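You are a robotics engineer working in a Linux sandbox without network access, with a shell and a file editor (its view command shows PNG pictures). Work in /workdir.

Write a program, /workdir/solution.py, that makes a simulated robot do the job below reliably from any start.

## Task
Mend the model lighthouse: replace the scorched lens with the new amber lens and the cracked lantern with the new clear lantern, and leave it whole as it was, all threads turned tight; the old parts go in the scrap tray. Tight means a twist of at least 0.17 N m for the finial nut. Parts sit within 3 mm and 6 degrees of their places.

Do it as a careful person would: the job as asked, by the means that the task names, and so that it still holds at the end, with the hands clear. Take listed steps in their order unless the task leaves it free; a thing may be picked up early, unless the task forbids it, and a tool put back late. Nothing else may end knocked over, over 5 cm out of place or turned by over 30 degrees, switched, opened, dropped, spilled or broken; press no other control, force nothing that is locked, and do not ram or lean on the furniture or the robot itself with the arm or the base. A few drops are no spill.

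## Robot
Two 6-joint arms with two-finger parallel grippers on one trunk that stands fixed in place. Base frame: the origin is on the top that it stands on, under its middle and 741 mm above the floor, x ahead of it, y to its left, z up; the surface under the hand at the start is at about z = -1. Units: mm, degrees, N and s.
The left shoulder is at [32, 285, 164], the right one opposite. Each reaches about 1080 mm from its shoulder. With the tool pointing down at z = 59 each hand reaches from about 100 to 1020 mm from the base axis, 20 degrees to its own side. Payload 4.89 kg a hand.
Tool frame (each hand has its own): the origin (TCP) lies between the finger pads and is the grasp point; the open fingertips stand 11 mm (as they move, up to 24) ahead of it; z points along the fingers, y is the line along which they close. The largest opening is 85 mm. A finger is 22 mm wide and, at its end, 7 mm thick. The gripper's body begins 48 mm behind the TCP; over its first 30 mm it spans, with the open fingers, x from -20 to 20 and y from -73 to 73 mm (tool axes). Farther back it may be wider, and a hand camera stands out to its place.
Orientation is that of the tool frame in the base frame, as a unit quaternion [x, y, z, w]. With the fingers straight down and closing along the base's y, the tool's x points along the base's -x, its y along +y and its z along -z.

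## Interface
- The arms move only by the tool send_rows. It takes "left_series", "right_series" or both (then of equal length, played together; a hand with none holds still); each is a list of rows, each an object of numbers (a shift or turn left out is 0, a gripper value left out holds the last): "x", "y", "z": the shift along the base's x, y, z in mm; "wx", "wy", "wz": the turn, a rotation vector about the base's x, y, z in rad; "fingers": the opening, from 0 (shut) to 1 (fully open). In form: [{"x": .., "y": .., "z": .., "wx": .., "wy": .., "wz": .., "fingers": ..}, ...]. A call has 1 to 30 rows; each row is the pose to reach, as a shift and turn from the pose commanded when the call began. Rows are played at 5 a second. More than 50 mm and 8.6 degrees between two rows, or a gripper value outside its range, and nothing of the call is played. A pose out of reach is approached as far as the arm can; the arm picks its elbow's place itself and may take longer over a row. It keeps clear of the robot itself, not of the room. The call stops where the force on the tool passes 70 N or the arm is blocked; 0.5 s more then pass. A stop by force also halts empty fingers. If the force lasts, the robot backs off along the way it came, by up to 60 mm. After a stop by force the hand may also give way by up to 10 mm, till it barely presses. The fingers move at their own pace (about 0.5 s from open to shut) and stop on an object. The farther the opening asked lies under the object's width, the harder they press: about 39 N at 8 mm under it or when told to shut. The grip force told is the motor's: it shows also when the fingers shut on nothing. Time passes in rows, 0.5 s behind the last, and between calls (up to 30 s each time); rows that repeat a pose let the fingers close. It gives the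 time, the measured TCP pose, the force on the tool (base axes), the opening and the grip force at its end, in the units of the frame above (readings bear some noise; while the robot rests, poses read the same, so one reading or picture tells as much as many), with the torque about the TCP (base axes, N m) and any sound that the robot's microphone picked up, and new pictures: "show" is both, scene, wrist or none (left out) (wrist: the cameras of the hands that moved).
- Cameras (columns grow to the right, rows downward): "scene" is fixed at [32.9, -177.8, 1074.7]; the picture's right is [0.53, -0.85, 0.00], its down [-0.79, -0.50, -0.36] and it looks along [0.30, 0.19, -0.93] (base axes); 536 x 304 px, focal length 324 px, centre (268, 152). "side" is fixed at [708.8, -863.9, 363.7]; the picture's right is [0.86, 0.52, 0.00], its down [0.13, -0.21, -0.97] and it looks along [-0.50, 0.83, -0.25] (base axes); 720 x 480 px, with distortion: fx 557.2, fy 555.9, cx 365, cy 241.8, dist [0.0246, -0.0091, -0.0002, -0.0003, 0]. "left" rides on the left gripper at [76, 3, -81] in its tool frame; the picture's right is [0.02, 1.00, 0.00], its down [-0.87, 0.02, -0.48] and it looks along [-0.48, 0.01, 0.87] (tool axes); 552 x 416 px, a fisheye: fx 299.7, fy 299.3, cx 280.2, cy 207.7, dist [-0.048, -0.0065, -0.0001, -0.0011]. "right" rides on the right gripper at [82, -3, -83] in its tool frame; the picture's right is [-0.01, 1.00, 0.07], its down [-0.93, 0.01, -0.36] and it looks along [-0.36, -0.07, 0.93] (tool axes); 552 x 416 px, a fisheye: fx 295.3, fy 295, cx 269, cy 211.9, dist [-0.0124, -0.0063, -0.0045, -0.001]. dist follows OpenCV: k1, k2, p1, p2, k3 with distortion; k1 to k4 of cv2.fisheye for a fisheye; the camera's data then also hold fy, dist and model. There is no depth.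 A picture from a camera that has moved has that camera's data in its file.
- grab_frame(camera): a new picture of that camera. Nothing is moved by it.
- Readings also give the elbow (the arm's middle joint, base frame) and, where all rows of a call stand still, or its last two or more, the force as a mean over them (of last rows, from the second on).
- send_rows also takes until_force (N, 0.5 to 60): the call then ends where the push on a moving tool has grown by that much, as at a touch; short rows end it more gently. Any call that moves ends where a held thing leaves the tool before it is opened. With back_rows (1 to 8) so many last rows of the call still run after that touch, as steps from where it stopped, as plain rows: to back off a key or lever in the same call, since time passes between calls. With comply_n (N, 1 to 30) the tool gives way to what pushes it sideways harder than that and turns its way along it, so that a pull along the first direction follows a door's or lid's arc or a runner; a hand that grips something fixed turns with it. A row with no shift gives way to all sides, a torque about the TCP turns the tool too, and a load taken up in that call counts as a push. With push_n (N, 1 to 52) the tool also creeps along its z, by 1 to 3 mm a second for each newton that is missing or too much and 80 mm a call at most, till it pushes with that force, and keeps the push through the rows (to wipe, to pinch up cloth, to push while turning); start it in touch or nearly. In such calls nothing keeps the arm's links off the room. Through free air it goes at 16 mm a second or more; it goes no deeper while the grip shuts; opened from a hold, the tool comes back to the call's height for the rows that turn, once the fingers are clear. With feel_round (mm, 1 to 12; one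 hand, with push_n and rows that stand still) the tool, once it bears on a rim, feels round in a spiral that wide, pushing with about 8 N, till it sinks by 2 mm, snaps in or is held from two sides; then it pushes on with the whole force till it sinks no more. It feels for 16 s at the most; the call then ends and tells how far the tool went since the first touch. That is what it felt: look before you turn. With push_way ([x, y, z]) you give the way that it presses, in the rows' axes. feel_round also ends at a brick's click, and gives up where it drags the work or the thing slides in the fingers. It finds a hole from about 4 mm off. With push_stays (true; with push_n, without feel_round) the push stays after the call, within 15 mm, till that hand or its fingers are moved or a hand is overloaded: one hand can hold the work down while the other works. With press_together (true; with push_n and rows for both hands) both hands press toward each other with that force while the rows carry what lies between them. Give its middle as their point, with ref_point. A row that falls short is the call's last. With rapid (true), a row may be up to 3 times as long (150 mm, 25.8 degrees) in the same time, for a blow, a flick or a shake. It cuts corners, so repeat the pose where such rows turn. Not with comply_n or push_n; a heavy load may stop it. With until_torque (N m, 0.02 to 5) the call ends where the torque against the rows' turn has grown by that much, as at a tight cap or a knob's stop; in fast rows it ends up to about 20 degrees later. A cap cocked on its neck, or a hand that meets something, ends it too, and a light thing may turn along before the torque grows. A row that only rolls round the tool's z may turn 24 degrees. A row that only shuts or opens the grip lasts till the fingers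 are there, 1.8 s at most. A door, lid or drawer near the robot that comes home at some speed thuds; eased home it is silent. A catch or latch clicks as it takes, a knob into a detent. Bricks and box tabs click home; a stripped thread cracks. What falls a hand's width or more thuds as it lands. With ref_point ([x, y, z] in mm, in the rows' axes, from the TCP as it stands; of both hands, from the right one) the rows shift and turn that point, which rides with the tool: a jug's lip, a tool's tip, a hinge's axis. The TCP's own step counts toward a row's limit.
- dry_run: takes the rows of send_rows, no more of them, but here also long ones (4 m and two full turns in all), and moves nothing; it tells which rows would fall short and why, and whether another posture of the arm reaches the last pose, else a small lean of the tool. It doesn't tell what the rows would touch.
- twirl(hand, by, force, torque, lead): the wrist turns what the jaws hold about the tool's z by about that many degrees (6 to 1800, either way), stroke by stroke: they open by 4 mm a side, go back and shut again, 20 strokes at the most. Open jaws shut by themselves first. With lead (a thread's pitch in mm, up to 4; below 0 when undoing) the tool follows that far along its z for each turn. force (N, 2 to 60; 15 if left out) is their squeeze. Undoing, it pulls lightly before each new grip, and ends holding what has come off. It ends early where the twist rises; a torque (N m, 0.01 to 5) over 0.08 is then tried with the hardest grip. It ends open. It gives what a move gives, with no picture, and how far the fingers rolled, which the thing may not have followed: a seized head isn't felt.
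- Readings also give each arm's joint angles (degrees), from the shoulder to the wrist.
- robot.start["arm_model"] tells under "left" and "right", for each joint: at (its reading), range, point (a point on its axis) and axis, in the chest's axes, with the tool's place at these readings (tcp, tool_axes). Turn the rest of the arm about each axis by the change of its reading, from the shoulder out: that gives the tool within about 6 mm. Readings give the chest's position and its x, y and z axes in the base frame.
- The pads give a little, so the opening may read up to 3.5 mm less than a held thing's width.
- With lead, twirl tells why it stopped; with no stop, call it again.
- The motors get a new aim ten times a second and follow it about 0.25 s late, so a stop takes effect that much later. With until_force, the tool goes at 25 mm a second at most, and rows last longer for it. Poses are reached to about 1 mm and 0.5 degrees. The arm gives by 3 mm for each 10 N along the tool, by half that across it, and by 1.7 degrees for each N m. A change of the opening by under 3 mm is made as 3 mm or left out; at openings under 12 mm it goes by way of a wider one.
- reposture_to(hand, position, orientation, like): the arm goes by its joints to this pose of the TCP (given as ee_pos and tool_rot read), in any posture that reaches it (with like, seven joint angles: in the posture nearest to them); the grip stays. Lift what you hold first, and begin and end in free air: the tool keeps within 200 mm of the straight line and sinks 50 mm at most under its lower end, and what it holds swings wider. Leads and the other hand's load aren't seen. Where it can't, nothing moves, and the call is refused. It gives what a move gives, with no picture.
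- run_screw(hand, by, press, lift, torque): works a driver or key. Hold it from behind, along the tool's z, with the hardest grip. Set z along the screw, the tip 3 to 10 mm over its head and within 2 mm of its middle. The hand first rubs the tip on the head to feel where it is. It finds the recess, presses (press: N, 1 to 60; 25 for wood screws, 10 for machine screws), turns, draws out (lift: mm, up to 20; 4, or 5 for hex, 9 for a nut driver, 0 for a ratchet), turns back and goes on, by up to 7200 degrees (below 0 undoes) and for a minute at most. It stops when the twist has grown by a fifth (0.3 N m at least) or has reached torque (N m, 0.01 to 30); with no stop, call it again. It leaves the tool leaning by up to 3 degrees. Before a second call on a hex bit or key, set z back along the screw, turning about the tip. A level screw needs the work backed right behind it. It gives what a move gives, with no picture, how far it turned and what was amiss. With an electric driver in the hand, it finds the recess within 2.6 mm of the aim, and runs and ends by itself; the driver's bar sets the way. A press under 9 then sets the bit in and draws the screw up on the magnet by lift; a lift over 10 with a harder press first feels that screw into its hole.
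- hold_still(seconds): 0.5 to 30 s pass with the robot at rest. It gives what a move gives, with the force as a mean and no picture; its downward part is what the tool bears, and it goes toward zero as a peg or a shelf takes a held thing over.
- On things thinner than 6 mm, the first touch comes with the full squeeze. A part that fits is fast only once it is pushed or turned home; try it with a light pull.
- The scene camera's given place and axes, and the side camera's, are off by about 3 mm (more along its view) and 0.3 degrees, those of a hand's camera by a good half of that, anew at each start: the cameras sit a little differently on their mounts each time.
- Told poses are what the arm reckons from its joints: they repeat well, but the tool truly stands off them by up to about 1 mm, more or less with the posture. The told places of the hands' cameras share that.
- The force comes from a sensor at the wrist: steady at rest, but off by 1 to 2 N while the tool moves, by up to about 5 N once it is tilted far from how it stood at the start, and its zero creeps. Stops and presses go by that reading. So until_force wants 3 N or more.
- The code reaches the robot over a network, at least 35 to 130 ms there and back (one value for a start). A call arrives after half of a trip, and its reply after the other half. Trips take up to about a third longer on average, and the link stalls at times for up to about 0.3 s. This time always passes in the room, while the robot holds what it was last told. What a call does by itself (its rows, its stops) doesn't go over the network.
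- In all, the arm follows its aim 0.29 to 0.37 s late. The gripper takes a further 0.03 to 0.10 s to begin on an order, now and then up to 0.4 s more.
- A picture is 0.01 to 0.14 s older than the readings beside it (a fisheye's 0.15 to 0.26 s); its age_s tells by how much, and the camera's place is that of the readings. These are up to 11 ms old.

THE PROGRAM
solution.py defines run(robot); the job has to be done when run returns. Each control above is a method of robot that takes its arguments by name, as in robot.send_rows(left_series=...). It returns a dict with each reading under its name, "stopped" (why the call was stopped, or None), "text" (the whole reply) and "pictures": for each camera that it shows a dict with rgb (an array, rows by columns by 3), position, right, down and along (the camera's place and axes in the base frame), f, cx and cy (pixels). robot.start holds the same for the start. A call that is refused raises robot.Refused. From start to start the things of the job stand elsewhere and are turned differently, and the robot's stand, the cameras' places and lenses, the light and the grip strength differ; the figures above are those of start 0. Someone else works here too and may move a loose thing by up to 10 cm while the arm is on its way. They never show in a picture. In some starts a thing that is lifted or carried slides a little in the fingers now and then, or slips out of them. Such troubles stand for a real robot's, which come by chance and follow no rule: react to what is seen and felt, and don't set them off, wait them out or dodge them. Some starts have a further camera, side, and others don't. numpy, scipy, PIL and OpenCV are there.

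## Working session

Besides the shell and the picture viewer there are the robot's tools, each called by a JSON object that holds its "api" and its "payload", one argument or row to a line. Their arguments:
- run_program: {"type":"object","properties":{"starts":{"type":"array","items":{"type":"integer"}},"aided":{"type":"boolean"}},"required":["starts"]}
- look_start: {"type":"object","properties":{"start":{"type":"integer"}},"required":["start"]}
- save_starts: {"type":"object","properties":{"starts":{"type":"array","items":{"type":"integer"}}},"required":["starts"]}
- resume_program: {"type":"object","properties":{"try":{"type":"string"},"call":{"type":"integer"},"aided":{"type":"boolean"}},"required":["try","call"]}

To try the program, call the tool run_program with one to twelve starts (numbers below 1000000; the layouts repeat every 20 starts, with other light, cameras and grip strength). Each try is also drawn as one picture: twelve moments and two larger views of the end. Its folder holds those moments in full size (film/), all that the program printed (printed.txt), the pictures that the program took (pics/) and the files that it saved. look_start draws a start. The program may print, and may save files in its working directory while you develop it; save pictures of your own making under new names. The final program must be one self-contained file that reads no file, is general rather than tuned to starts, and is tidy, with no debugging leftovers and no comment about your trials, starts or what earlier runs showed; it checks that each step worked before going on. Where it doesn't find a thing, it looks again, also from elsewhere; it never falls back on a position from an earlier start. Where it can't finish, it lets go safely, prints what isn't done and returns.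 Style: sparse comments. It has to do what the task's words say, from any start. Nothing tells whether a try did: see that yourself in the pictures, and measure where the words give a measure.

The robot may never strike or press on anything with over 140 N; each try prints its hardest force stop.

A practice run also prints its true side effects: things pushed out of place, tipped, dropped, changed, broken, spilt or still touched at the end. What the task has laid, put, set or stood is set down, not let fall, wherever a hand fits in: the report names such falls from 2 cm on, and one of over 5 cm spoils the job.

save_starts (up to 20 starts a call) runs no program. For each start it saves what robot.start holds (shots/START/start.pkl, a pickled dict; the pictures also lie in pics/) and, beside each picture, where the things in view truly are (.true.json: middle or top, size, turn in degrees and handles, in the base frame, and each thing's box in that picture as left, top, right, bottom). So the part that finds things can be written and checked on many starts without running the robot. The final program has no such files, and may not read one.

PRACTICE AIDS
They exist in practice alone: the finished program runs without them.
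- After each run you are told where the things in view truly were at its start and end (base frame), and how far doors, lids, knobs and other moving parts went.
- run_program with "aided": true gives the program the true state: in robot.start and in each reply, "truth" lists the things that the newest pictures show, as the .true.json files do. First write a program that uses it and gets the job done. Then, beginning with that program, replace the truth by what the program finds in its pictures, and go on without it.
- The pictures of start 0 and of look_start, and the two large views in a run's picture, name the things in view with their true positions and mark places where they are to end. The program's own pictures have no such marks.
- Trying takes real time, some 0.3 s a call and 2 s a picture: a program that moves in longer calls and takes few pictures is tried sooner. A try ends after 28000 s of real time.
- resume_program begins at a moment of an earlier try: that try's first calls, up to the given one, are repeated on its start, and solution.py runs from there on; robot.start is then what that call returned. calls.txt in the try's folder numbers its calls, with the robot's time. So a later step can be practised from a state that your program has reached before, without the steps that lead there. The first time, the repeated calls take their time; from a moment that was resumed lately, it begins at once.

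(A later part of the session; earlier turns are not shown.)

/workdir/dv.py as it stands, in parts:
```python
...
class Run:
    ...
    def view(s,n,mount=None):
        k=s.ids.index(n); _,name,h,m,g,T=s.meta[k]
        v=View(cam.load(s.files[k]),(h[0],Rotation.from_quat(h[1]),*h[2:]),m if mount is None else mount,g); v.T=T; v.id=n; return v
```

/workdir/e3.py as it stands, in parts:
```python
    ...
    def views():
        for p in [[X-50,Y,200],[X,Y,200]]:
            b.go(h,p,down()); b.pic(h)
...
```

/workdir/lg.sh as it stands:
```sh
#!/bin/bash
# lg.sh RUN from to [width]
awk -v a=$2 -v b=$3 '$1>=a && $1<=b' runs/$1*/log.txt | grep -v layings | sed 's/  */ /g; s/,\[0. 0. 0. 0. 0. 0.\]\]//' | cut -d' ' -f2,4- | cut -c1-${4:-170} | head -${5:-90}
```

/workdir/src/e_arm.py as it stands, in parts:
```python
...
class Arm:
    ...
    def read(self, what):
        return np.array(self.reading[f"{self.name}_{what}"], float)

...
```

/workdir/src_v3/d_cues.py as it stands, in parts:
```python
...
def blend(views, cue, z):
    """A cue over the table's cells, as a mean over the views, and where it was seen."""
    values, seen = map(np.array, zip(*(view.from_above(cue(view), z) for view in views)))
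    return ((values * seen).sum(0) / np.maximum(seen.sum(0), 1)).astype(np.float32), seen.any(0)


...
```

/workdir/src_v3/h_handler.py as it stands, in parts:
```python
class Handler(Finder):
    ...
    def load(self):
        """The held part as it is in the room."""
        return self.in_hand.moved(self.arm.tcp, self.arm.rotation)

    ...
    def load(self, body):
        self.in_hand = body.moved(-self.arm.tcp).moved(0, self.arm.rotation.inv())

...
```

{"api": "run_program", "payload": {
  "starts": [81,82,84,85,86,87,88,89,90,91],
  "aided": true
}}

```text
start 81: the program ran to its end; ended at 705 s after 616 calls; force stops 0; side effects: none; picture: runs/060_start81/film.png
truly, at the start (base frame, mm): lighthouse tower middle [367.0, 8.0, 79.0], turned -49.0 degrees; amber lens middle [346.0, 240.0, 13.0], turned 144.0 degrees; clear lantern middle [335.0, 171.0, 19.0], turned 170.0 degrees; lantern roof middle [367.0, 7.0, 140.0], turned -49.0 degrees; finial nut middle [367.0, 7.0, 163.0], turned -49.0 degrees; cracked lantern middle [367.0, 7.0, 111.0], turned -49.0 degrees; scrap tray top [328.0, -255.0, 0.0], turned -103.0 degrees; pen pot middle [589.0, -92.0, 45.0], turned 100.0 degrees; book middle [605.0, 92.0, 96.0], turned -167.0 degrees; red t-shirt middle [496.0, 451.0, 37.0], its own corners (two of the hem, then the upper outer ends) [[505.0, 524.0, 2.0], [511.0, 437.0, 2.0], [391.0, 446.0, 1.0], [583.0, 496.0, 1.0]], the middle of its top edge [417.0, 386.0, 5.0], 16% lying open; spares tray middle [331.0, 214.0, 1.0], turned -99.0 degrees; scrap tray middle [328.0, -255.0, 8.0], turned -103.0 degrees; shirt basket middle [488.0, 455.0, 26.0], turned 174.0 degrees
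truly, at the end (base frame, mm): lighthouse tower middle [370.0, 8.0, 79.0], turned -49.0 degrees; amber lens middle [371.0, 7.0, 112.0], turned 145.0 degrees; clear lantern middle [371.0, 7.0, 111.0], turned 170.0 degrees; lantern roof middle [370.0, 7.0, 140.0], turned -32.0 degrees; finial nut middle [370.0, 7.0, 163.0], turned 130.0 degrees; scorched lens middle [344.0, -299.0, 13.0], turned -47.0 degrees; cracked lantern middle [352.0, -228.0, 19.0], turned -111.0 degrees; scrap tray top [328.0, -255.0, 0.0], turned -103.0 degrees
The lighthouse is mended.
[61] - g72 16 16 11 8 3 0
[416] TROUBLE in put_on_rod : the roof did not go onto the tower
[416] pecks roof 8
[472] pecks roof 2
[601] + g73 23 27 29
cpu 18

start 82: the program ran to its end; ended at 630 s after 534 calls; force stops 0; side effects: none; picture: runs/060_start82/film.png
truly, at the start (base frame, mm): lighthouse tower middle [341.0, 43.0, 78.0], turned -66.0 degrees; amber lens middle [273.0, 340.0, 13.0], turned 143.0 degrees; clear lantern middle [323.0, 234.0, 19.0], turned -146.0 degrees; lantern roof middle [340.0, 42.0, 137.0], turned -66.0 degrees; finial nut middle [340.0, 42.0, 159.0], turned -66.0 degrees; cracked lantern middle [340.0, 42.0, 109.0], turned -66.0 degrees; scrap tray top [350.0, -143.0, 0.0], turned -83.0 degrees; water jug middle [560.0, 74.0, 101.0], turned 85.0 degrees; scrap tray middle [350.0, -143.0, 9.0], turned -83.0 degrees
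truly, at the end (base frame, mm): lighthouse tower middle [342.0, 44.0, 78.0], turned -69.0 degrees; amber lens middle [342.0, 43.0, 110.0], turned 136.0 degrees; clear lantern middle [342.0, 43.0, 109.0], turned -146.0 degrees; lantern roof middle [342.0, 43.0, 137.0], turned -121.0 degrees; finial nut middle [342.0, 43.0, 159.0], turned 169.0 degrees; scorched lens middle [367.0, -94.0, 13.0], turned -129.0 degrees; cracked lantern middle [370.0, -174.0, 19.0], turned -57.0 degrees; scrap tray top [350.0, -143.0, 0.0], turned -83.0 degrees
The lighthouse is mended.
[62] - g42 14 11 8 5 2 0
[433] pecks finial nut 2
[519] + g42 12 13 23 26 31
cpu 14

start 84: the program ran to its end; ended at 691 s after 552 calls; force stops 0; side effects: none; picture: runs/060_start84/film.png
truly, at the start (base frame, mm): lighthouse tower middle [330.0, -138.0, 82.0], turned -81.0 degrees; amber lens middle [280.0, 131.0, 14.0], turned 128.0 degrees; clear lantern middle [272.0, 54.0, 20.0], turned 24.0 degrees; lantern roof middle [330.0, -139.0, 143.0], turned -81.0 degrees; finial nut middle [330.0, -139.0, 166.0], turned -81.0 degrees; cracked lantern middle [330.0, -139.0, 114.0], turned -81.0 degrees; scrap tray top [235.0, -377.0, 2.0], turned -88.0 degrees; small spray bottle middle [552.0, -33.0, 110.0], turned -141.0 degrees; polishing cloth middle [330.0, -568.0, 16.0], its own corners [[408.0, -591.0, -1.0], [428.0, -517.0, 10.0], [222.0, -562.0, -1.0], [298.0, -681.0, -1.0]], 29% lying open
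truly, at the end (base frame, mm): lighthouse tower middle [333.0, -140.0, 82.0], turned -82.0 degrees; amber lens middle [333.0, -140.0, 115.0], turned 127.0 degrees; clear lantern middle [333.0, -140.0, 114.0], turned 21.0 degrees; lantern roof middle [333.0, -140.0, 143.0], turned -89.0 degrees; finial nut middle [332.0, -140.0, 165.0], turned 175.0 degrees; scorched lens middle [252.0, -329.0, 14.0], turned -34.0 degrees; cracked lantern middle [253.0, -403.0, 20.0], turned -122.0 degrees; scrap tray top [235.0, -377.0, 2.0], turned -88.0 degrees; red t-shirt middle [405.0, 352.0, 39.0], its own corners (two of the hem, then the upper outer ends) [[409.0, 425.0, 3.0], [421.0, 339.0, 3.0], [301.0, 341.0, 3.0], [489.0, 402.0, 3.0]], the middle of its top edge [331.0, 283.0, 6.0], 16% lying open
The lighthouse is mended.
[68] - g79 19 16 12 8 4 1
[517] + g79 8 15 21 24 29
[545] TROUBLE in check_scrap : the left arm did not get to [ 226. -413.  340.]
[547] TROUBLE in check_scrap : the left arm did not get to [ 225. -412.  340.]
cpu 14

start 85: the program ran to its end; ended at 576 s after 499 calls; force stops 0; side effects: none; picture: runs/060_start85/film.png
truly, at the start (base frame, mm): lighthouse tower middle [345.0, -16.0, 75.0], turned -93.0 degrees; amber lens middle [354.0, 281.0, 8.0], turned 106.0 degrees; clear lantern middle [382.0, 171.0, 14.0], turned -127.0 degrees; lantern roof middle [344.0, -16.0, 137.0], turned -93.0 degrees; finial nut middle [344.0, -16.0, 159.0], turned -93.0 degrees; cracked lantern middle [344.0, -16.0, 107.0], turned -93.0 degrees; scrap tray top [400.0, -222.0, -5.0], turned -96.0 degrees; small spray bottle middle [567.0, 278.0, 104.0], turned -21.0 degrees; scrap tray middle [400.0, -222.0, 4.0], turned -96.0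 degrees; red t-shirt middle [474.0, 482.0, 32.0], its own corners (two of the hem, then the upper outer ends) [[473.0, 556.0, -3.0], [491.0, 471.0, -3.0], [371.0, 464.0, -4.0], [555.0, 538.0, -4.0]], the middle of its top edge [404.0, 408.0, 0.0], 16% lying open; spares tray middle [366.0, 229.0, -3.0], turned -91.0 degrees
truly, at the end (base frame, mm): lighthouse tower middle [345.0, -16.0, 75.0], turned -93.0 degrees; amber lens middle [345.0, -16.0, 108.0], turned 105.0 degrees; clear lantern middle [345.0, -16.0, 107.0], turned -128.0 degrees; lantern roof middle [344.0, -16.0, 136.0], turned -85.0 degrees; finial nut middle [345.0, -16.0, 159.0], turned 112.0 degrees; scorched lens middle [417.0, -265.0, 8.0], turned -84.0 degrees; cracked lantern middle [422.0, -193.0, 14.0], turned -150.0 degrees; scrap tray top [400.0, -222.0, -5.0], turned -96.0 degrees
The lighthouse is mended.
[61] - g47 14 14 10 7 5 2
[484] + g47 15 21 25 28
cpu 14

start 86: the program ran to its end; ended at 633 s after 521 calls; force stops 0; side effects: none; picture: runs/060_start86/film.png
truly, at the start (base frame, mm): lighthouse tower middle [237.0, 50.0, 73.0], turned -70.0 degrees; amber lens middle [225.0, 301.0, 8.0], turned -34.0 degrees; clear lantern middle [223.0, 220.0, 13.0], turned 148.0 degrees; lantern roof middle [237.0, 50.0, 134.0], turned -70.0 degrees; finial nut middle [237.0, 50.0, 156.0], turned -70.0 degrees; cracked lantern middle [237.0, 50.0, 105.0], turned -70.0 degrees; scrap tray top [219.0, -141.0, -5.0], turned -76.0 degrees; cleaner bottle middle [477.0, -159.0, 116.0], turned 57.0 degrees; small spray bottle middle [517.0, 161.0, 103.0], turned 85.0 degrees; red t-shirt middle [362.0, 488.0, 32.0], its own corners (two of the hem,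 then the upper outer ends) [[358.0, 562.0, -4.0], [379.0, 478.0, -4.0], [260.0, 466.0, -4.0], [440.0, 548.0, -4.0]], the middle of its top edge [296.0, 411.0, -1.0], 16% lying open; shirt basket middle [353.0, 492.0, 21.0], turned -176.0 degrees
truly, at the end (base frame, mm): lighthouse tower middle [237.0, 52.0, 73.0], turned -69.0 degrees; amber lens middle [237.0, 51.0, 106.0], turned -36.0 degrees; clear lantern middle [237.0, 52.0, 105.0], turned 148.0 degrees; lantern roof middle [237.0, 51.0, 134.0], turned -64.0 degrees; finial nut middle [236.0, 51.0, 156.0], turned 106.0 degrees; scorched lens middle [235.0, -88.0, 7.0], turned -131.0 degrees; cracked lantern middle [252.0, -166.0, 13.0], turned -112.0 degrees; scrap tray top [219.0, -141.0, -5.0], turned -76.0 degrees; cleaner bottle middle [477.0, -159.0, 116.0], turned 57.0 degrees
The lighthouse is mended.
[63] - g92 17 13 8 6 3 1
[506] + g92 13 25 26 31
cpu 14

start 87: the program ran to its end; ended at 645 s after 524 calls; force stops 0; side effects: none; picture: runs/060_start87/film.png
truly, at the start (base frame, mm): lighthouse tower middle [307.0, 53.0, 79.0], turned -133.0 degrees; amber lens middle [280.0, 329.0, 14.0], turned -142.0 degrees; clear lantern middle [295.0, 271.0, 20.0], turned -136.0 degrees; lantern roof middle [306.0, 53.0, 139.0], turned -133.0 degrees; finial nut middle [306.0, 53.0, 161.0], turned -133.0 degrees; cracked lantern middle [306.0, 53.0, 111.0], turned -133.0 degrees; scrap tray top [360.0, -200.0, 1.0], turned -79.0 degrees; red t-shirt middle [408.0, 517.0, 39.0], its own corners (two of the hem, then the upper outer ends) [[402.0, 591.0, 3.0], [426.0, 507.0, 3.0], [306.0, 492.0, 2.0], [484.0, 579.0, 2.0]], the middle of its top edge [344.0, 438.0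, 6.0], 16% lying open; book middle [593.0, 126.0, 97.0], turned -166.0 degrees; shirt basket middle [399.0, 520.0, 26.0], turned -174.0 degrees; scrap tray middle [360.0, -200.0, 10.0], turned -79.0 degrees; polishing cloth middle [462.0, -403.0, 15.0], its own corners [[542.0, -415.0, -2.0], [552.0, -340.0, 10.0], [354.0, -412.0, -2.0], [446.0, -520.0, -2.0]], 29% lying open
truly, at the end (base frame, mm): lighthouse tower middle [310.0, 54.0, 79.0], turned -133.0 degrees; amber lens middle [309.0, 54.0, 111.0], turned -142.0 degrees; clear lantern middle [309.0, 54.0, 110.0], turned -136.0 degrees; lantern roof middle [309.0, 54.0, 139.0], turned -134.0 degrees; finial nut middle [309.0, 54.0, 161.0], turned 61.0 degrees; scorched lens middle [371.0, -144.0, 14.0], turned 166.0 degrees; cracked lantern middle [384.0, -224.0, 20.0], turned -170.0 degrees; scrap tray top [360.0, -200.0, 1.0], turned -79.0 degrees
The lighthouse is mended.
[60] - g76 8 5 3 1
[509] + g76 19 27 30
cpu 14

start 88: the program ran to its end; ended at 752 s after 586 calls; force stops 0; side effects: none; picture: runs/060_start88/film.png
truly, at the start (base frame, mm): lighthouse tower middle [396.0, -151.0, 79.0], turned -107.0 degrees; amber lens middle [334.0, 157.0, 14.0], turned -75.0 degrees; clear lantern middle [324.0, 65.0, 20.0], turned -139.0 degrees; lantern roof middle [395.0, -151.0, 138.0], turned -107.0 degrees; finial nut middle [395.0, -151.0, 161.0], turned -107.0 degrees; cracked lantern middle [395.0, -151.0, 110.0], turned -107.0 degrees; scrap tray top [342.0, -363.0, 2.0], turned -117.0 degrees; book middle [575.0, 85.0, 97.0], turned 67.0 degrees; washing-up liquid middle [619.0, -156.0, 110.0], turned -65.0 degrees; polishing cloth middle [418.0, -572.0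, 15.0], its own corners [[496.0, -592.0, -2.0], [514.0, -519.0, 10.0], [309.0, -569.0, -2.0], [389.0, -686.0, -2.0]], 29% lying open; scrap tray middle [342.0, -363.0, 10.0], turned -117.0 degrees
truly, at the end (base frame, mm): lighthouse tower middle [399.0, -154.0, 79.0], turned -111.0 degrees; amber lens middle [399.0, -154.0, 111.0], turned -81.0 degrees; clear lantern middle [399.0, -154.0, 110.0], turned -145.0 degrees; lantern roof middle [399.0, -154.0, 138.0], turned -85.0 degrees; finial nut middle [399.0, -154.0, 160.0], turned -71.0 degrees; scorched lens middle [342.0, -408.0, 14.0], turned -129.0 degrees; cracked lantern middle [376.0, -343.0, 20.0], turned -128.0 degrees; scrap tray top [342.0, -363.0, 2.0], turned -117.0 degrees
The lighthouse is mended.
[61] - g47 15 15 11 9 7 4 1
[155] slid finial nut [-0.07  0.04  4.45] tilt 0.4 m0.89
[535] + g47 12 17 22 25 26 23
[562] +H g47 34
cpu 16

start 89: the program ran to its end; ended at 632 s after 523 calls; force stops 0; side effects: none; picture: runs/060_start89/film.png
truly, at the start (base frame, mm): lighthouse tower middle [274.0, -37.0, 75.0], turned -79.0 degrees; amber lens middle [206.0, 320.0, 8.0], turned -134.0 degrees; clear lantern middle [188.0, 242.0, 14.0], turned -74.0 degrees; lantern roof middle [273.0, -38.0, 137.0], turned -79.0 degrees; finial nut middle [273.0, -38.0, 159.0], turned -79.0 degrees; cracked lantern middle [273.0, -38.0, 107.0], turned -79.0 degrees; scrap tray top [269.0, -220.0, -5.0], turned -82.0 degrees; small spray bottle middle [461.0, 212.0, 104.0], turned -4.0 degrees; red t-shirt middle [371.0, 475.0, 33.0], its own corners (two of the hem, then the upper outer ends) [[374.0, 548.0, -3.0], [386.0, 462.0, -3.0], [266.0, 464.0, -4.0], [454.0,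 525.0, -4.0]], the middle of its top edge [296.0, 405.0, 0.0], 16% lying open
truly, at the end (base frame, mm): lighthouse tower middle [273.0, -37.0, 75.0], turned -79.0 degrees; amber lens middle [273.0, -37.0, 108.0], turned -135.0 degrees; clear lantern middle [272.0, -38.0, 107.0], turned -74.0 degrees; lantern roof middle [272.0, -38.0, 136.0], turned -87.0 degrees; finial nut middle [273.0, -37.0, 159.0], turned 79.0 degrees; scorched lens middle [288.0, -170.0, 8.0], turned -123.0 degrees; cracked lantern middle [293.0, -246.0, 14.0], turned -121.0 degrees; scrap tray top [270.0, -220.0, -5.0], turned -82.0 degrees
The lighthouse is mended.
[60] - g69 6 10 7 4 3
[328] TROUBLE in pick_up : the roof has moved
[508] + g69 9 19 27 26 33
cpu 21

start 90: the program ran to its end; ended at 670 s after 537 calls; force stops 0; side effects: none; picture: runs/060_start90/film.png
truly, at the start (base frame, mm): lighthouse tower middle [156.0, -49.0, 73.0], turned -65.0 degrees; amber lens middle [325.0, 257.0, 8.0], turned -58.0 degrees; clear lantern middle [334.0, 196.0, 14.0], turned 165.0 degrees; lantern roof middle [156.0, -49.0, 133.0], turned -65.0 degrees; finial nut middle [156.0, -49.0, 155.0], turned -65.0 degrees; cracked lantern middle [156.0, -49.0, 104.0], turned -65.0 degrees; scrap tray top [307.0, -243.0, -5.0], turned -81.0 degrees; pen pot middle [387.0, -13.0, 40.0], turned -96.0 degrees; spares tray middle [345.0, 225.0, -3.0], turned -91.0 degrees; red t-shirt middle [485.0, 465.0, 32.0], its own corners (two of the hem, then the upper outer ends) [[489.0, 539.0, -3.0], [500.0, 453.0, -3.0], [380.0, 455.0, -4.0], [569.0, 515.0, -4.0]], the middle of its top edge [409.0, 396.0, 0.0], 16% lying open
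truly, at the end (base frame, mm): lighthouse tower middle [158.0, -49.0, 73.0], turned -68.0 degrees; amber lens middle [157.0, -50.0, 105.0], turned -59.0 degrees; clear lantern middle [158.0, -50.0, 104.0], turned 162.0 degrees; lantern roof middle [158.0, -50.0, 133.0], turned -59.0 degrees; finial nut middle [157.0, -49.0, 155.0], turned 111.0 degrees; scorched lens middle [328.0, -194.0, 7.0], turned -124.0 degrees; cracked lantern middle [330.0, -270.0, 13.0], turned -119.0 degrees; scrap tray top [307.0, -243.0, -5.0], turned -81.0 degrees
The lighthouse is mended.
[64] - g97 13 10 6 4 0
[246] slid scorched lens [-0.41  0.71 -5.09] tilt 0.3 m0.88
[276] slid amber lens [-0.31 -0.15 -3.19] tilt 0.5 m0.96
[522] + g97 21 25 26 33
cpu 17

start 91: the program ran to its end; ended at 665 s after 522 calls; force stops 0; side effects: none; picture: runs/060_start91/film.png
truly, at the start (base frame, mm): lighthouse tower middle [301.0, 1.0, 79.0], turned -74.0 degrees; amber lens middle [269.0, 210.0, 15.0], turned 151.0 degrees; clear lantern middle [276.0, 160.0, 21.0], turned 31.0 degrees; lantern roof middle [300.0, 1.0, 139.0], turned -74.0 degrees; finial nut middle [300.0, 1.0, 160.0], turned -74.0 degrees; cracked lantern middle [300.0, 1.0, 110.0], turned -74.0 degrees; scrap tray top [276.0, -234.0, 3.0], turned -120.0 degrees; book middle [581.0, -317.0, 98.0], turned 87.0 degrees; water jug middle [533.0, 132.0, 104.0], turned -117.0 degrees; red t-shirt middle [370.0, 421.0, 40.0], its own corners (two of the hem, then the upper outer ends) [[365.0, 495.0, 4.0], [387.0, 411.0, 4.0], [268.0, 398.0, 4.0], [447.0, 482.0, 4.0]], the middle of its top edge [305.0, 343.0, 7.0], 16% lying open
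truly, at the end (base frame, mm): lighthouse tower middle [299.0, 2.0, 79.0], turned -73.0 degrees; amber lens middle [298.0, 1.0, 111.0], turned 152.0 degrees; clear lantern middle [298.0, 1.0, 110.0], turned 32.0 degrees; lantern roof middle [298.0, 1.0, 138.0], turned -69.0 degrees; finial nut middle [299.0, 1.0, 160.0], turned 140.0 degrees; scorched lens middle [253.0, -222.0, 15.0], turned -57.0 degrees; cracked lantern middle [309.0, -215.0, 21.0], turned -121.0 degrees; scrap tray top [276.0, -234.0, 3.0], turned -120.0 degrees; scrap tray middle [276.0, -234.0, 12.0], turned -120.0 degrees
The lighthouse is mended.
[62] - g70 16 12 9 5 2 -1
[282] pecks amber lens 2
[424] pecks finial nut 2
[507] + g69 21 17 30
cpu 14
```

```bash
cd /workdir; ./lg.sh 060_start81 335 416 200 200 | grep -v "slide\|fit \|fit_height\|spot_tower\|touch_down\|check_load\|<- peck" | cut -c1-200 | head -70
```

```text
335 <- handiest P([240.38 49. 17.67] y123 p0 w55 c0)
335 travel [240.38 49. 107.67] 123.49 {'opening': np.float64(71.02354402039313)}
336 > r 1 [368.9, 7.3, 235.5] j7 -83.6 F [0.1, 0.9, -1.8] Tz 0.0 w 58.2 g 0.1 
337 > r 4 [239.7, 49.1, 235.2] j7 -69.6 F [0.8, 0.6, -0.6] Tz 0.02 w 71.7 g 0.1 
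338 > r 4 [241.1, 49.0, 108.1] j7 -70.5 F [0.0, 0.0, -0.2] Tz 0.02 w 71.7 g 0.0 
340 <- look_down_on V340
340 likeliest [roof,[240.38 49. -4.62],[V340]] -> B([240.71 48.99 -4.1 ] s1.005 t0.0 m0.98) lantern roof@340 [240.0, 49.0, 6.0] z[-4.0, 17.0] yaw-21.0 tilt0
340 coloured . -> True
340 <- find [V340]
340 handiest . roof 
341 <- handiest P([240.71 48.99 18.21] y124 p0 w55 c0)
342 > r 2 [240.4, 48.9, 44.1] j7 -70.4 F [0.9, -0.3, 0.1] Tz 0.02 w 68.5 g 0.0 
344 recognise roof B([240.71 48.99 -4.1 ] s1.005 t0.0 m0.98) [V340,V344] 5 
344 coloured . -> True
344 <- recognise B([240.7 49.06 -3.62] s1.004 t0.0 m0.96)
344 lower_round roof [240.7 49.06 18.69] 0 
345 > r 7 {'until_force': 5} [240.6, 48.8, 19.2] j7 -70.5 F [0.6, 0.3, -0.7] Tz 0.03 w 68.5 g 0.1 
347 recognise roof B([240.7 49.06 -3.62] s1.004 t0.0 m0.96) [V340,V344,V347] 5 
347 coloured . -> True
347 <- recognise B([240.65 48.9 -3.38] s1.003 t0.0 m0.96)
347 shut_on roof 55.02 
348 > r 1 [240.6, 48.8, 19.3] j7 -70.5 F [0.8, -0.2, 1.8] Tz 0.03 w 54.1 g 33.1 
348 note_load roof B([240.65 48.9 -3.38] s1.003 t0.0 m0.96) 
350 load B([240.68 48.87 -3.37] s1.002 t0.1 m0.95) mid [240.69 48.86 6.9 ] in hand [ 0.04 -0.29 22.67] lantern roof@350 [241.0, 49.0, 6.0] z[-4.0, 17.0] yaw-21.0 tilt0
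351 > r 3 [240.9, 49.3, 58.9] j7 -70.3 F [0.3, 0.0, -1.7] Tz 0.02 w 54.1 g 32.8 
351 <- pick_up True
351 put_on_rod 73.30 43.10 
351 find_tower 47.67 {'back': 45}
351 travel [343.41 45.22 210.03] 123.79 {'opening': None}
352 > r 5 [240.3, 48.5, 235.1] j7 -70.3 F [0.8, 0.0, -1.4] Tz 0.02 w 54.1 g 33.2 
353 > r 3 [344.6, 45.4, 235.0] j7 -79.4 F [-0.6, -0.2, -1.2] Tz 0.0 w 54.1 g 33.3 
354 > r 1 [342.7, 45.4, 210.1] j7 -79.3 F [0.0, 0.2, -0.8] Tz 0.02 w 54.1 g 32.8 
356 <- find_tower V356
356 tower B([368.34 7.69 88.71] s1.004 t0.0 m0.57) table -4.7 mount [ 1.82 -0.34 -0.46 -0.28 -0.14 0.06] lighthouse tower@356 [368.0, 8.0, 79.0] z[-4.0, 162.0] yaw-49.0 tilt0 finial nut@356 [260.0, -7
357 load B([342.89 45.6 187.73] s1.002 t0.2 m0.95) mid [342.85 45.61 198. ] in hand [-0.07 -0.11 22.67] lantern roof@357 [343.0, 46.0, 198.0] z[187.0, 208.0] yaw-21.0 tilt0
358 > r 2 [368.6, 7.3, 199.1] j7 -84.3 F [0.2, 0.1, -0.8] Tz 0.0 w 54.1 g 33.0 
358 peck 123.79 [0,3.50] 79.30 63.30 
360 load B([368.71 7.68 176.43] s1.002 t0.2 m0.96) mid [368.68 7.67 186.7 ] in hand [ 0.07 -0.28 22.67] lantern roof@360 [368.0, 8.0, 187.0] z[176.0, 197.0] yaw-21.0 tilt0
361 > r 3 {'until_force': 4} [364.4, 5.5, 190.9] j7 -84.2 F [0.9, -0.4, -0.6] Tz 0.02 w 54.1 g 33.3 
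363 > r 1 [366.0, 5.8, 190.9] j7 -84.6 F [1.1, 0.0, -0.9] Tz 0.02 w 54.1 g 33.0 
364 > r 1 [364.8, 5.7, 190.6] j7 -84.2 F [0.7, -0.2, -0.4] Tz 0.01 w 54.1 g 33.0 
365 > r 8 {'until_force': 4} [364.6, 5.4, 185.4] j7 -84.2 F [-0.2, -0.1, 0.2] Tz 0.03 w 54.1 g 33.1 stopped in row 5 (right hand): the force on the tool changed by as muc 
365 foot over gallery 73.71 over table 167.39
368 > r 1 [364.7, 5.5, 188.2] j7 -84.2 F [0.1, -0.2, -1.5] Tz 0.0 w 54.1 g 33.4 
368 peck 123.79 [0,0] 77.30 33.30 
370 load B([364.34 5.95 164.98] s1.006 t0.1 m0.96) mid [364.36 5.96 175.28] in hand [-0.52 -0.14 23.12] lantern roof@370 [365.0, 6.0, 175.0] z[165.0, 186.0] yaw-21.0 tilt0
371 > r 1 [368.2, 7.5, 187.9] j7 -84.2 F [0.6, -0.3, -1.9] Tz 0.01 w 54.1 g 33.2 
372 > r 22 {'until_force': 4} [368.5, 7.8, 184.5] j7 -84.2 F [0.5, -1.5, -1.0] Tz 0.03 w 54.1 g 32.6 stopped in row 4 (right hand): the force on the tool changed by as muc 
372 foot over gallery 72.37 over table 166.04
373 > r 1 [368.5, 7.6, 187.7] j7 -84.2 F [1.0, -0.3, -0.7] Tz 0.02 w 54.1 g 32.3 
373 peck 123.79 [0,0] 77.30 33.30 
375 load B([368.59 8.23 164.37] s1.006 t0.4 m0.94) mid [368.51 8.23 174.68] in hand [-0.48 -0.42 23.13] lantern roof@375 [369.0, 8.0, 175.0] z[164.0, 185.0] yaw-21.0 tilt1
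376 > r 1 [368.6, 6.7, 187.4] j7 -84.3 F [0.2, -0.2, -1.5] Tz 0.02 w 54.1 g 32.9 
377 > r 22 {'until_force': 4} [368.4, 7.0, 184.6] j7 -84.3 F [0.2, 0.4, -2.2] Tz 0.02 w 54.1 g 33.1 stopped in row 4 (right hand): the force on the tool changed by as muc 
377 foot over gallery 72.46 over table 166.14
378 > r 1 [368.7, 6.3, 187.1] j7 -84.3 F [0.8, -0.6, -1.7] Tz 0.01 w 54.1 g 32.6 
378 peck 123.79 [1,0] 77.30 33.30 
380 load B([368.75 7.04 163.88] s1.006 t0.4 m0.93) mid [368.68 7.03 174.18] in hand [-0.65 -0.36 23.12] lantern roof@380 [369.0, 7.0, 174.0] z[164.0, 185.0] yaw-21.0 tilt1
381 > r 21 {'until_force': 4} [368.9, 6.4, 185.4] j7 -84.3 F [1.0, 0.1, -0.4] Tz 0.03 w 54.1 g 33.4 stopped in row 4 (right hand): the force on the tool changed by as muc 
381 foot over gallery 73.26 over table 166.94
382 > r 1 [368.6, 6.5, 188.1] j7 -84.3 F [0.4, -0.6, -1.6] Tz 0.02 w 54.1 g 33.4 
382 peck 123.79 [-1,0] 77.30 33.30 
384 load B([368.8 6.9 164.88] s1.006 t0.4 m0.95) mid [368.73 6.9 175.18] in hand [-0.34 -0.23 23.12] lantern roof@384 [369.0, 7.0, 175.0] z[165.0, 186.0] yaw-21.0 tilt1
385 > r 1 [368.3, 8.3, 188.1] j7 -84.5 F [0.8, -0.2, -0.6] Tz 0.01 w 54.1 g 33.1 
386 > r 1 [367.1, 8.2, 187.8] j7 -84.2 F [0.6, 0.5, -0.6] Tz 0.01 w 54.1 g 33.0 
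387 > r 1 [367.2, 8.1, 187.8] j7 -84.2 F [0.7, 0.2, -0.8] Tz 0.01 w 54.1 g 33.1 
388 > r 1 [368.2, 8.4, 187.6] j7 -84.1 F [1.1, 0.5, -0.3] Tz 0.02 w 54.1 g 32.8 
389 > r 22 {'until_force': 4} [368.0, 8.4, 184.7] j7 -84.1 F [-0.1, -0.8, -0.3] Tz 0.02 w 54.1 g 33.2 stopped in row 4 (right hand): the force on the tool changed by as muc 
389 foot over gallery 72.57 over table 166.24
390 > r 1 [368.0, 8.1, 187.7] j7 -84.1 F [0.5, -0.3, -1.4] Tz 0.01 w 54.1 g 33.0 
```

View /workdir/runs/060_start81/film.png

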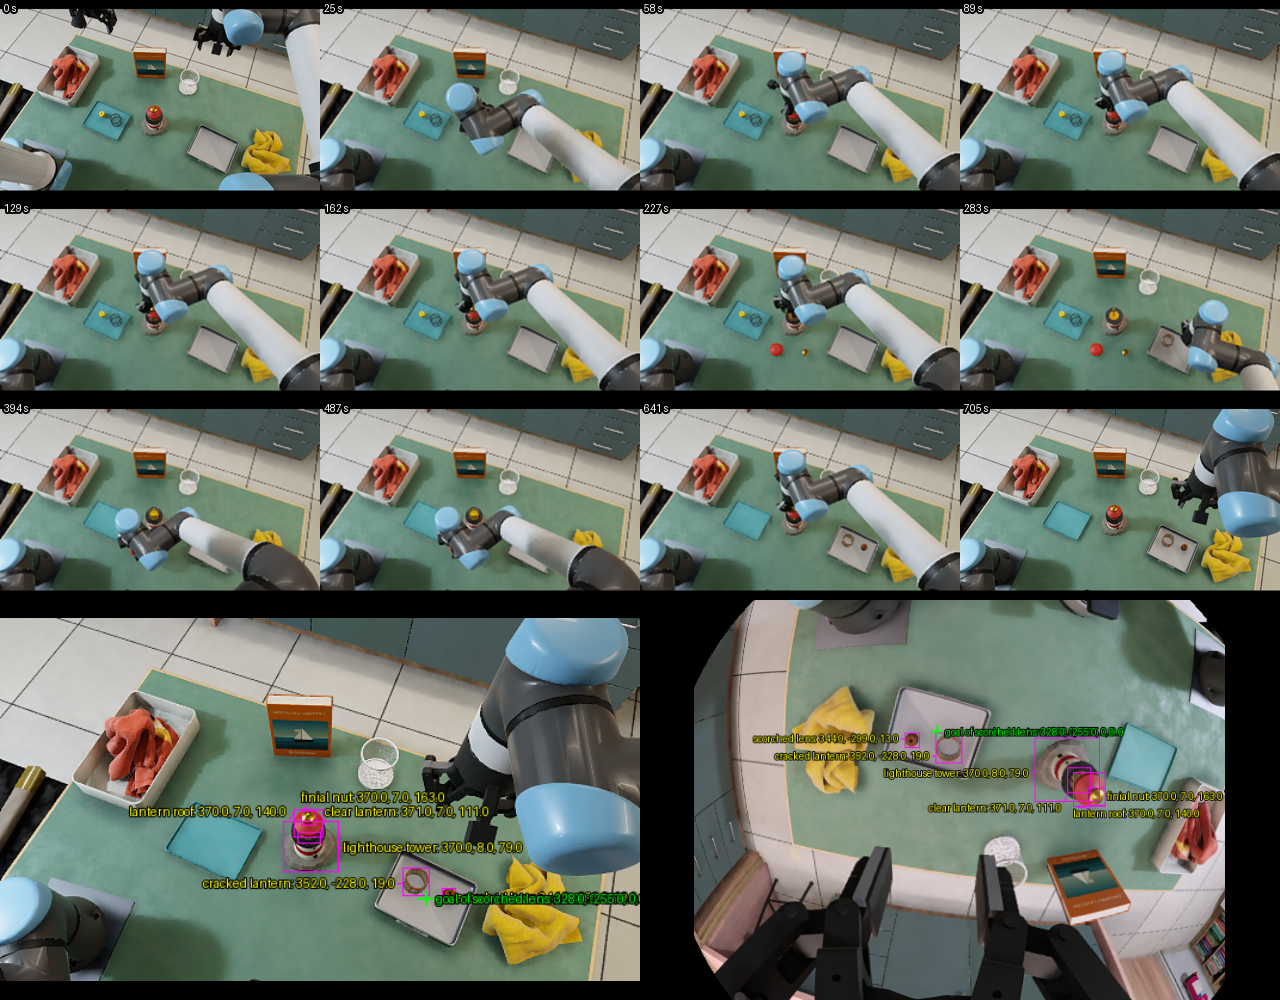

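```bash
cd /workdir && grep " tower B(\|foot over\|  load B.*lantern roof" runs/060_start81/log.txt | sed 's/  */ /g' | cut -c1-110 | awk '$1>240 && $1<520' | cut -d' ' -f2,4-14; ./lg.sh 060_start84 530 552 170 60 | grep -v "fit \|fit_height"
```

```text
261 tower B([368.42 7.74 89.07] s1.004 t0.0 m0.72) table -4.3 mount [
272 foot over gallery 73.14 over table 166.81
279 foot over gallery 10.78 over table 104.20
308 tower B([368.42 7.84 88.86] s1.004 t0.0 m0.67) table -4.5 mount [
320 foot over gallery 10.71 over table 104.13
327 foot over gallery 3.21 over table 96.60
350 load B([240.68 48.87 -3.37] s1.002 t0.1 m0.95) mid [240.69 48.86 6.9
356 tower B([368.34 7.69 88.71] s1.004 t0.0 m0.57) table -4.7 mount [
357 load B([342.89 45.6 187.73] s1.002 t0.2 m0.95) mid [342.85 45.61 198.
360 load B([368.71 7.68 176.43] s1.002 t0.2 m0.96) mid [368.68 7.67 186.7
365 foot over gallery 73.71 over table 167.39
370 load B([364.34 5.95 164.98] s1.006 t0.1 m0.96) mid [364.36 5.96 175.28]
372 foot over gallery 72.37 over table 166.04
375 load B([368.59 8.23 164.37] s1.006 t0.4 m0.94) mid [368.51 8.23 174.68]
377 foot over gallery 72.46 over table 166.14
380 load B([368.75 7.04 163.88] s1.006 t0.4 m0.93) mid [368.68 7.03 174.18]
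381 foot over gallery 73.26 over table 166.94
384 load B([368.8 6.9 164.88] s1.006 t0.4 m0.95) mid [368.73 6.9 175.18]
389 foot over gallery 72.57 over table 166.24
392 load B([368.11 8.82 164.38] s1.006 t0.4 m0.96) mid [368.04 8.81 174.69]
394 foot over gallery 72.47 over table 166.14
397 load B([367.73 7.31 164.37] s1.006 t0.1 m0.96) mid [367.74 7.32 174.68]
402 foot over gallery 73.26 over table 166.94
405 load B([369.06 8.9 164.78] s1.006 t0.1 m0.95) mid [369.08 8.9 175.09]
410 foot over gallery 73.46 over table 167.14
413 load B([369.9 6.61 164.68] s1.006 t0.1 m0.97) mid [369.93 6.61 174.99]
416 foot over gallery 73.07 over table 166.75
423 load B([240.19 48.31 45.18] s1.006 t0.6 m0.97) mid [240.08 48.29 55.49]
425 foot over gallery -92.26 over table 0.74
444 load B([241.77 47.21 -3.18] s1.001 t0.1 m0.97) mid [241.78 47.2 7.08]
450 tower B([368.46 7.38 88.68] s1.004 t0.0 m0.59) table -4.7 mount [
451 load B([350.2 48.92 187.42] s1.001 t0.2 m0.96) mid [350.24 48.92 197.68]
454 load B([368.15 8. 175.52] s1.001 t0.2 m0.95) mid [368.13 7.96 185.78]
457 foot over gallery 74.03 over table 167.71
462 load B([364.63 6.26 164.62] s1.007 t0.4 m0.95) mid [364.69 6.22 174.94]
464 foot over gallery 71.95 over table 165.62
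467 load B([368.71 6.88 163.72] s1.007 t0.4 m0.97) mid [368.77 6.83 174.05]
472 foot over gallery 40.58 over table 134.12
501 tower B([368.59 7.86 88.65] s1.004 t0.0 m0.67) table -4.7 mount [
512 foot over gallery 73.01 over table 166.69
519 foot over gallery 67.36 over table 161.01
530 > l 6 [309.7, 0.3, 449.8] j7 43.3 F [-1.0, -0.1, -0.5] Tz 0.01 w 41.3 g 0.0 
532 slide [V532] -> B([ 228.29 -406.63 2.31] s1.004 t0.1 m-0.01)
533 > l 6 [310.5, -220.7, 450.1] j7 57.3 F [-0.8, 0.7, -0.7] Tz 0.0 w 41.3 g 0.1 
535 slide [V535] -> B([ 232.48 -412.03 2.31] s1.004 t0.1 m-0.03)
535 employ . 
535 see_scrap_tray 
535 travel [ 236. -380. 239.52] 
536 > l 6 [235.7, -379.1, 311.8] j7 68.3 F [-0.9, 0.5, -0.7] Tz 0.02 w 41.3 g 0.0 
537 > l 2 [235.7, -380.7, 239.1] j7 68.3 F [-1.1, 0.2, -0.7] Tz 0.02 w 41.3 g 0.0 
539 find_tray . -> Tray([ 236. -376.],96)
539 find cracked lantern 
539 look_down_on cracked lantern [ 225.51 -413.05 3.52] 
539 employ . 
539 handiest . cracked lantern 
540 <- handiest P([ 225.51 -413.05 42.06] y-130 p0 w47 c3)
540 travel [ 225.51 -413.05 132.06] -129.69 {'opening': np.float64(63.30969616302883)}
541 > l 17 [226.0, -412.9, 239.3] j7 -60.5 F [-1.1, 0.2, -0.9] Tz 0.01 w 63.2 g 0.0 
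542 > l 3 [225.4, -413.2, 132.8] j7 -59.8 F [-1.1, 0.3, -0.1] Tz 0.02 w 63.2 g 0.2 
544 <- look_down_on V544
544 likeliest [cracked lantern,[ 225.51 -413.05 3.52],[V544]] -> B([ 252.83 -402.42 3.25] s1.004 t0.0 m0.84) cracked lantern@544 [253.0, -403.0, 20.0] z[2.0, 39.0] yaw-12
544 coloured . -> True
544 <- find [V544]
544 check_scrap scorched lens 
545 > l 6 [225.1, -412.3, 274.2] j7 -59.8 F [-1.3, 0.5, -0.9] Tz 0.0 w 63.2 g 0.0 {'left hand out of reach, approached as far as the arm can': 'row 5 (row 5: joint 3 at i
545 !! TROUBLE in check_scrap : the left arm did not get to [ 226. -413. 340.]
545 recover 
545 withdraw 
546 check_scrap scorched lens 
547 > l 2 [224.7, -410.7, 279.2] j7 -59.8 F [-1.2, 0.1, -1.4] Tz 0.01 w 63.2 g 0.1 {'left hand out of reach, approached as far as the arm can': 'row 1 (row 1: joint 3 at 
547 !! TROUBLE in check_scrap : the left arm did not get to [ 225. -412. 340.]
547 recover 
547 withdraw 
548 check_scrap scorched lens 
549 > l 2 [225.0, -409.7, 283.4] j7 -59.8 F [-1.0, 0.0, -1.3] Tz 0.0 w 63.2 g 0.0 {'left hand out of reach, approached as far as the arm can': 'row 1 (row 1: joint 3 at i
550 > l 17 [308.9, 219.7, 449.6] j7 13.7 F [-0.9, 0.2, -1.0] Tz 0.01 w 63.2 g 0.0 
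552 slide [V552] -> B([ 251.75 -329.97 3.37] s1.004 t0.2 m0.48)
```

```bash
cd /workdir && grep -h " pecks " runs/0{39,43,44,48,49,56,60}_*/log.txt | sed 's/.*pecks //' | sort | uniq -c; grep -c "put_on_rod [0-9]" runs/0{39,43,44,48,49,56,60}_*/log.txt | awk -F: '{s+=$2} END {print s}'; grep "find_tray\|  load.*cracked\|set_down\|release" runs/060_start84/log.txt | sed 's/  */ /g' | cut -c1-200 | head -24; cat src/d_cues.py
```

```text
      5 amber lens 2
      2 clear lantern 2
      2 clear lantern 3
      7 finial nut 2
      6 finial nut 8
      4 roof 2
      1 roof 8
189
 11 14.7 find_tray . -> Tray([ 244. -372.],96)
 11 14.7 find_tray . -> Tray([268. 108.],84)
 149 202.6 set_down . 
 157 213.0 release 
 176 233.1 set_down . 
 184 243.8 release 
 202 261.9 load B([ 330.46 -139.5 96.01] s0.998 t0.0 m0.65) mid [ 330.45 -139.49 114.47] in hand [-0.2 0.05 38.49] cracked lantern@202 [330.0, -139.0, 114.0] z[95.0, 132.0] yaw-80.0 tilt0
 208 271.7 find_tray . -> Tray([ 220. -392.],6)
 208 271.7 set_down arr(8, 3) 
 213 276.4 load B([ 254.03 -402.51 54.02] s0.998 t0.4 m0.74) mid [ 253.92 -402.44 72.47] in hand [-0.44 -0.03 38.49] cracked lantern@213 [254.0, -402.0, 72.0] z[53.0, 91.0] yaw-122.0 tilt0
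 215 281.1 release 
 239 309.9 find_tray . -> Tray([ 236. -380.],96)
 239 309.9 set_down arr(8, 3) 
 246 319.5 release 
 291 367.6 release 
 336 411.9 release 
 382 458.4 release 
 539 671.8 find_tray . -> Tray([ 236. -376.],96)
# Cues: how much each pixel looks like a thing, with colours taken against the table's.
def red(view):
    return ramp(view.redder, 0.55, 0.75) * ramp(view.bluer, -0.6, -0.4)


def warm(view):
    return ramp(view.redder - view.bluer, 0.3, 0.5)


def yellow(view):
    return warm(view) * ramp(view.redder, 0.75, 0.6) * ramp(view.bluer, 0, -0.15)


def brown(view):
    return warm(view) * ramp(view.redder, 0.45, 0.6)


def grey(view):
    return ramp(view.redder, 0.07, 0.13) * ramp(view.redder, 0.45, 0.35) * ramp(view.bluer, -0.02, 0.04)


def teal(view):
    return ramp(view.bluer - view.redder, 0.12, 0.2) * ramp(view.redder, 0, -0.06) * ramp(view.bluer, 0, 0.05)


def wiry(view):
    lines = cv2.morphologyEx(np.log(view.tones[..., 0] + 12), cv2.MORPH_BLACKHAT, np.ones((5, 5), np.uint8))
    return cv2.dilate(ramp(lines, 0.04, 0.12), np.ones((5, 5), np.uint8))


def bare(view):
    light = np.log(view.tones[..., 0] + 12)
    rough = cv2.blur(np.abs(light - cv2.GaussianBlur(light, (0, 0), 2)), (3, 3))
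    return ramp(np.abs(view.redder), 0.16, 0.12) * ramp(np.abs(view.bluer), 0.22, 0.18) * ramp(rough, 0.035, 0.02)


def coloured(body, cue, view):
    """Whether a body shows its colour in the view, where glare leaves it any."""
    _, pixels, _, _ = body.outline(view)
    own, any_warm = (view.sample(c(view), 0.85 * pixels + 0.15 * view.project(body.middle)).mean() for c in (cue, warm))
    return cue is wiry or own > 0.3 * any_warm > 0.04


def blend(views, cue, z):
    """A cue over the table's cells, as a mean over the views, and where it was seen."""
    values, seen = map(np.array, zip(*(view.from_above(cue(view), z) for view in views)))
    return ((values * seen).sum(0) / np.maximum(seen.sum(0), 1)).astype(np.float32), seen.any(0)


def spots(views, cue, radius, z, count=8):
    """Places at a height where a cue stands out as a blob, each with its contrast."""
    values, _ = blend(views, cue, z)
    inner, outer = (ndimage.gaussian_filter(values, k * radius / CELL) for k in (0.55, 1.5))
    contrast = inner - 1.3 * outer
    peaks = (contrast == ndimage.maximum_filter(contrast, int(2 * radius / CELL))) & (contrast > 0.08)
    return sorted(zip(CELLS[peaks] + z * UP, contrast[peaks]), key=lambda spot: -spot[1])[:count]


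@dataclass(frozen=True, eq=False)
class Tray:
    centre: np.ndarray
    heading: float
    HALF = np.array([90.0, 68.0])

    def spot(self, along, across=0.0):
        return self.centre + turn(UP, self.heading).apply([along, across, 0])

    def margin(self, points):
        """How far points lie inside its rim."""
        own = (points - self.centre) @ turn(UP, self.heading).as_matrix()
        return (self.HALF - np.abs(own[..., :2])).min(-1)


def find_tray(views, cue, rim, near=None):
    values, seen = blend(views, cue, rim)
    votes = ((2 * values - 1) * seen).astype(np.float32)
    window = CELLS[:71, :71] - CELLS[35, 35]
    record, tray = 0.5, None
    for heading in range(0, 180, 6):
        margin = Tray(np.zeros(3), heading).margin(window)
        inside, around = ramp(margin, -4, 10), ramp(margin, 4, -10) * (margin > -28)
        merit = cv2.filter2D(votes, -1, 0.6 * inside / inside.sum() - 0.4 * around / around.sum(),
                             borderType=cv2.BORDER_CONSTANT)
        if near is not None:
            merit *= apart(CELLS, near) < 140
        if merit.max() > record:
            record, tray = merit.max(), Tray(CELLS.reshape(-1, 3)[merit.argmax()], heading)
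    return tray
```

```bash
cd /workdir && cat dv.py; cat > t17.py <<'E'
import glob,pickle,re,sys,numpy as np
rows=[]
for d in sorted(glob.glob('runs/0[3-9]*_start*')):
    try: L=open(d+'/log.txt').read().split('\n'); V={v[0]:v for v in pickle.load(open(d+'/views.pkl','rb'))}
    except Exception: continue
    first=True; T=None
    for l in L:
        m=re.search(r'find_tray \. -> Tray\(\[\s*(\S+)\s+(\S+?)\],(\d+)',l)
        if 'find_tray' not in l: continue
        n=int(l.split()[0])
        ts=[V[k][5]['scrap tray'] for k in V if k<=n and len(V[k])>5 and 'scrap tray' in V[k][5]]
        if not ts: continue
        t=ts[-1]
        if not m: print(d,n,'None'); continue
        c=np.array([float(m[1]),float(m[2])])
        if c[1]>60: continue
        e=c-t['centre'][:2]; a=(int(m[3])-t['yaw']+90)%180-90
        rows.append((np.hypot(*e),d[5:],n,e,a,t['n']))
rows.sort(key=lambda r:-r[0]); print(len(rows))
for r in rows[:14]: print(r)
print([r for r in rows if abs(r[4])>12])
E
python3 t17.py
```

```text
import glob,cam
for f in sorted(glob.glob('/workdir/src/*.py')): exec(compile(open(f).read(),f,'exec'))
def draw(view,bodies,k=4,size=100,centre=None,text=''):
    c=view.project(bodies[0].middle) if centre is None else np.array(centre,float)
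    M=np.array([[k,0,k*(size/2-c[0])],[0,k,k*(size/2-c[1])]])
    im=cv2.warpAffine(view.rgb[:,:,::-1].copy(),M,(int(size*k),int(size*k)),flags=cv2.INTER_CUBIC)
    for b in bodies:
        _,px,n,_=b.outline(view)
        if not len(px): continue
        o,s=nearest_edges(view,px,n,1.5)
        for p,ok in zip(px,(abs(o)<.8)&(s>4)):
            cv2.circle(im,tuple(int(round(v)) for v in M@np.r_[p,1]),1,(0,255,0) if ok else (255,0,255),-1)
    cv2.putText(im,text,(3,14),0,0.45,(0,255,255),1)
    return im
def sheet(ims,cols,out='/workdir/v/m.png'):
    ims=list(ims)
    while len(ims)%cols: ims.append(ims[0]*0)
    cv2.imwrite(out,np.vstack([np.hstack(ims[j:j+cols]) for j in range(0,len(ims),cols)]))
import pickle,os
np.set_printoptions(precision=2,suppress=True,linewidth=170)
class Run:
    def __init__(s,name):
        s.dir=sorted(glob.glob(f'/workdir/runs/{name}*'))[-1]; s.meta=pickle.load(open(s.dir+'/views.pkl','rb'))
        s.files=[f for f in sorted(glob.glob(s.dir+'/pics/*.png'),key=lambda f:int(os.path.basename(f).split('_')[0])) if f.endswith(('left.png','right.png')) and not os.path.basename(f).startswith('000')]
        s.ids=[m[0] for m in s.meta]; s.files=s.files[len(s.files)-len(s.ids):]
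    def view(s,n,mount=None):
        k=s.ids.index(n); _,name,h,m,g,T=s.meta[k]
        v=View(cam.load(s.files[k]),(h[0],Rotation.from_quat(h[1]),*h[2:]),m if mount is None else mount,g); v.T=T; v.id=n; return v
runs/049_start71 189 None
runs/056_start77 350 None
123
(np.float64(67.36467917239716), '039_start44', 503, array([-67.,  -7.]), 10.0, 493)
(np.float64(67.36467917239716), '039_start44', 629, array([-67.,  -7.]), 10.0, 493)
(np.float64(63.387695966961914), '039_start44', 545, array([-63.,  -7.]), 10.0, 493)
(np.float64(63.387695966961914), '039_start44', 587, array([-63.,  -7.]), 10.0, 493)
(np.float64(63.387695966961914), '039_start44', 671, array([-63.,  -7.]), 10.0, 493)
(np.float64(63.387695966961914), '039_start44', 713, array([-63.,  -7.]), 10.0, 493)
(np.float64(21.213203435596427), '060_start84', 208, array([-15., -15.]), -86.0, 208)
(np.float64(18.601075237738275), '039_start44', 196, array([-15., -11.]), -86.0, 196)
(np.float64(12.649110640673518), '044_start47', 466, array([-4., 12.]), 1.0, 466)
(np.float64(10.0), '049_start71', 229, array([-8.,  6.]), 0.0, 229)
(np.float64(9.219544457292887), '048_start62', 255, array([ 2., -9.]), -1.0, 255)
(np.float64(9.055385138137417), '043_start46', 223, array([9., 1.]), -2.0, 223)
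(np.float64(9.055385138137417), '060_start86', 201, array([9., 1.]), 4.0, 201)
(np.float64(8.94427190999916), '044_start47', 400, array([-8.,  4.]), 1.0, 400)
[(np.float64(21.213203435596427), '060_start84', 208, array([-15., -15.]), -86.0, 208), (np.float64(18.601075237738275), '039_start44', 196, array([-15., -11.]), -86.0, 196)]
```

```bash
cd /workdir && cat > t18.py <<'E'
from dv import *
ims=[]
for name,n in (('060_start84',208),('039_start44',196),('049_start71',189)):
    v=Run(name).view(n); val,seen=blend([v],grey,25)
    a=cv2.resize(v.rgb[:,:,::-1],(414,312))
    m=np.dstack([val*255,val*255,np.where(seen,val*255,90)]).astype(np.uint8)[::-1,::-1][-110:,160:]
    ims.append(np.hstack([a,cv2.resize(m,(454,312),interpolation=0)]))
cv2.imwrite('v/m.png',np.vstack(ims))
E
python3 t18.py
```

```text
(no output)
```

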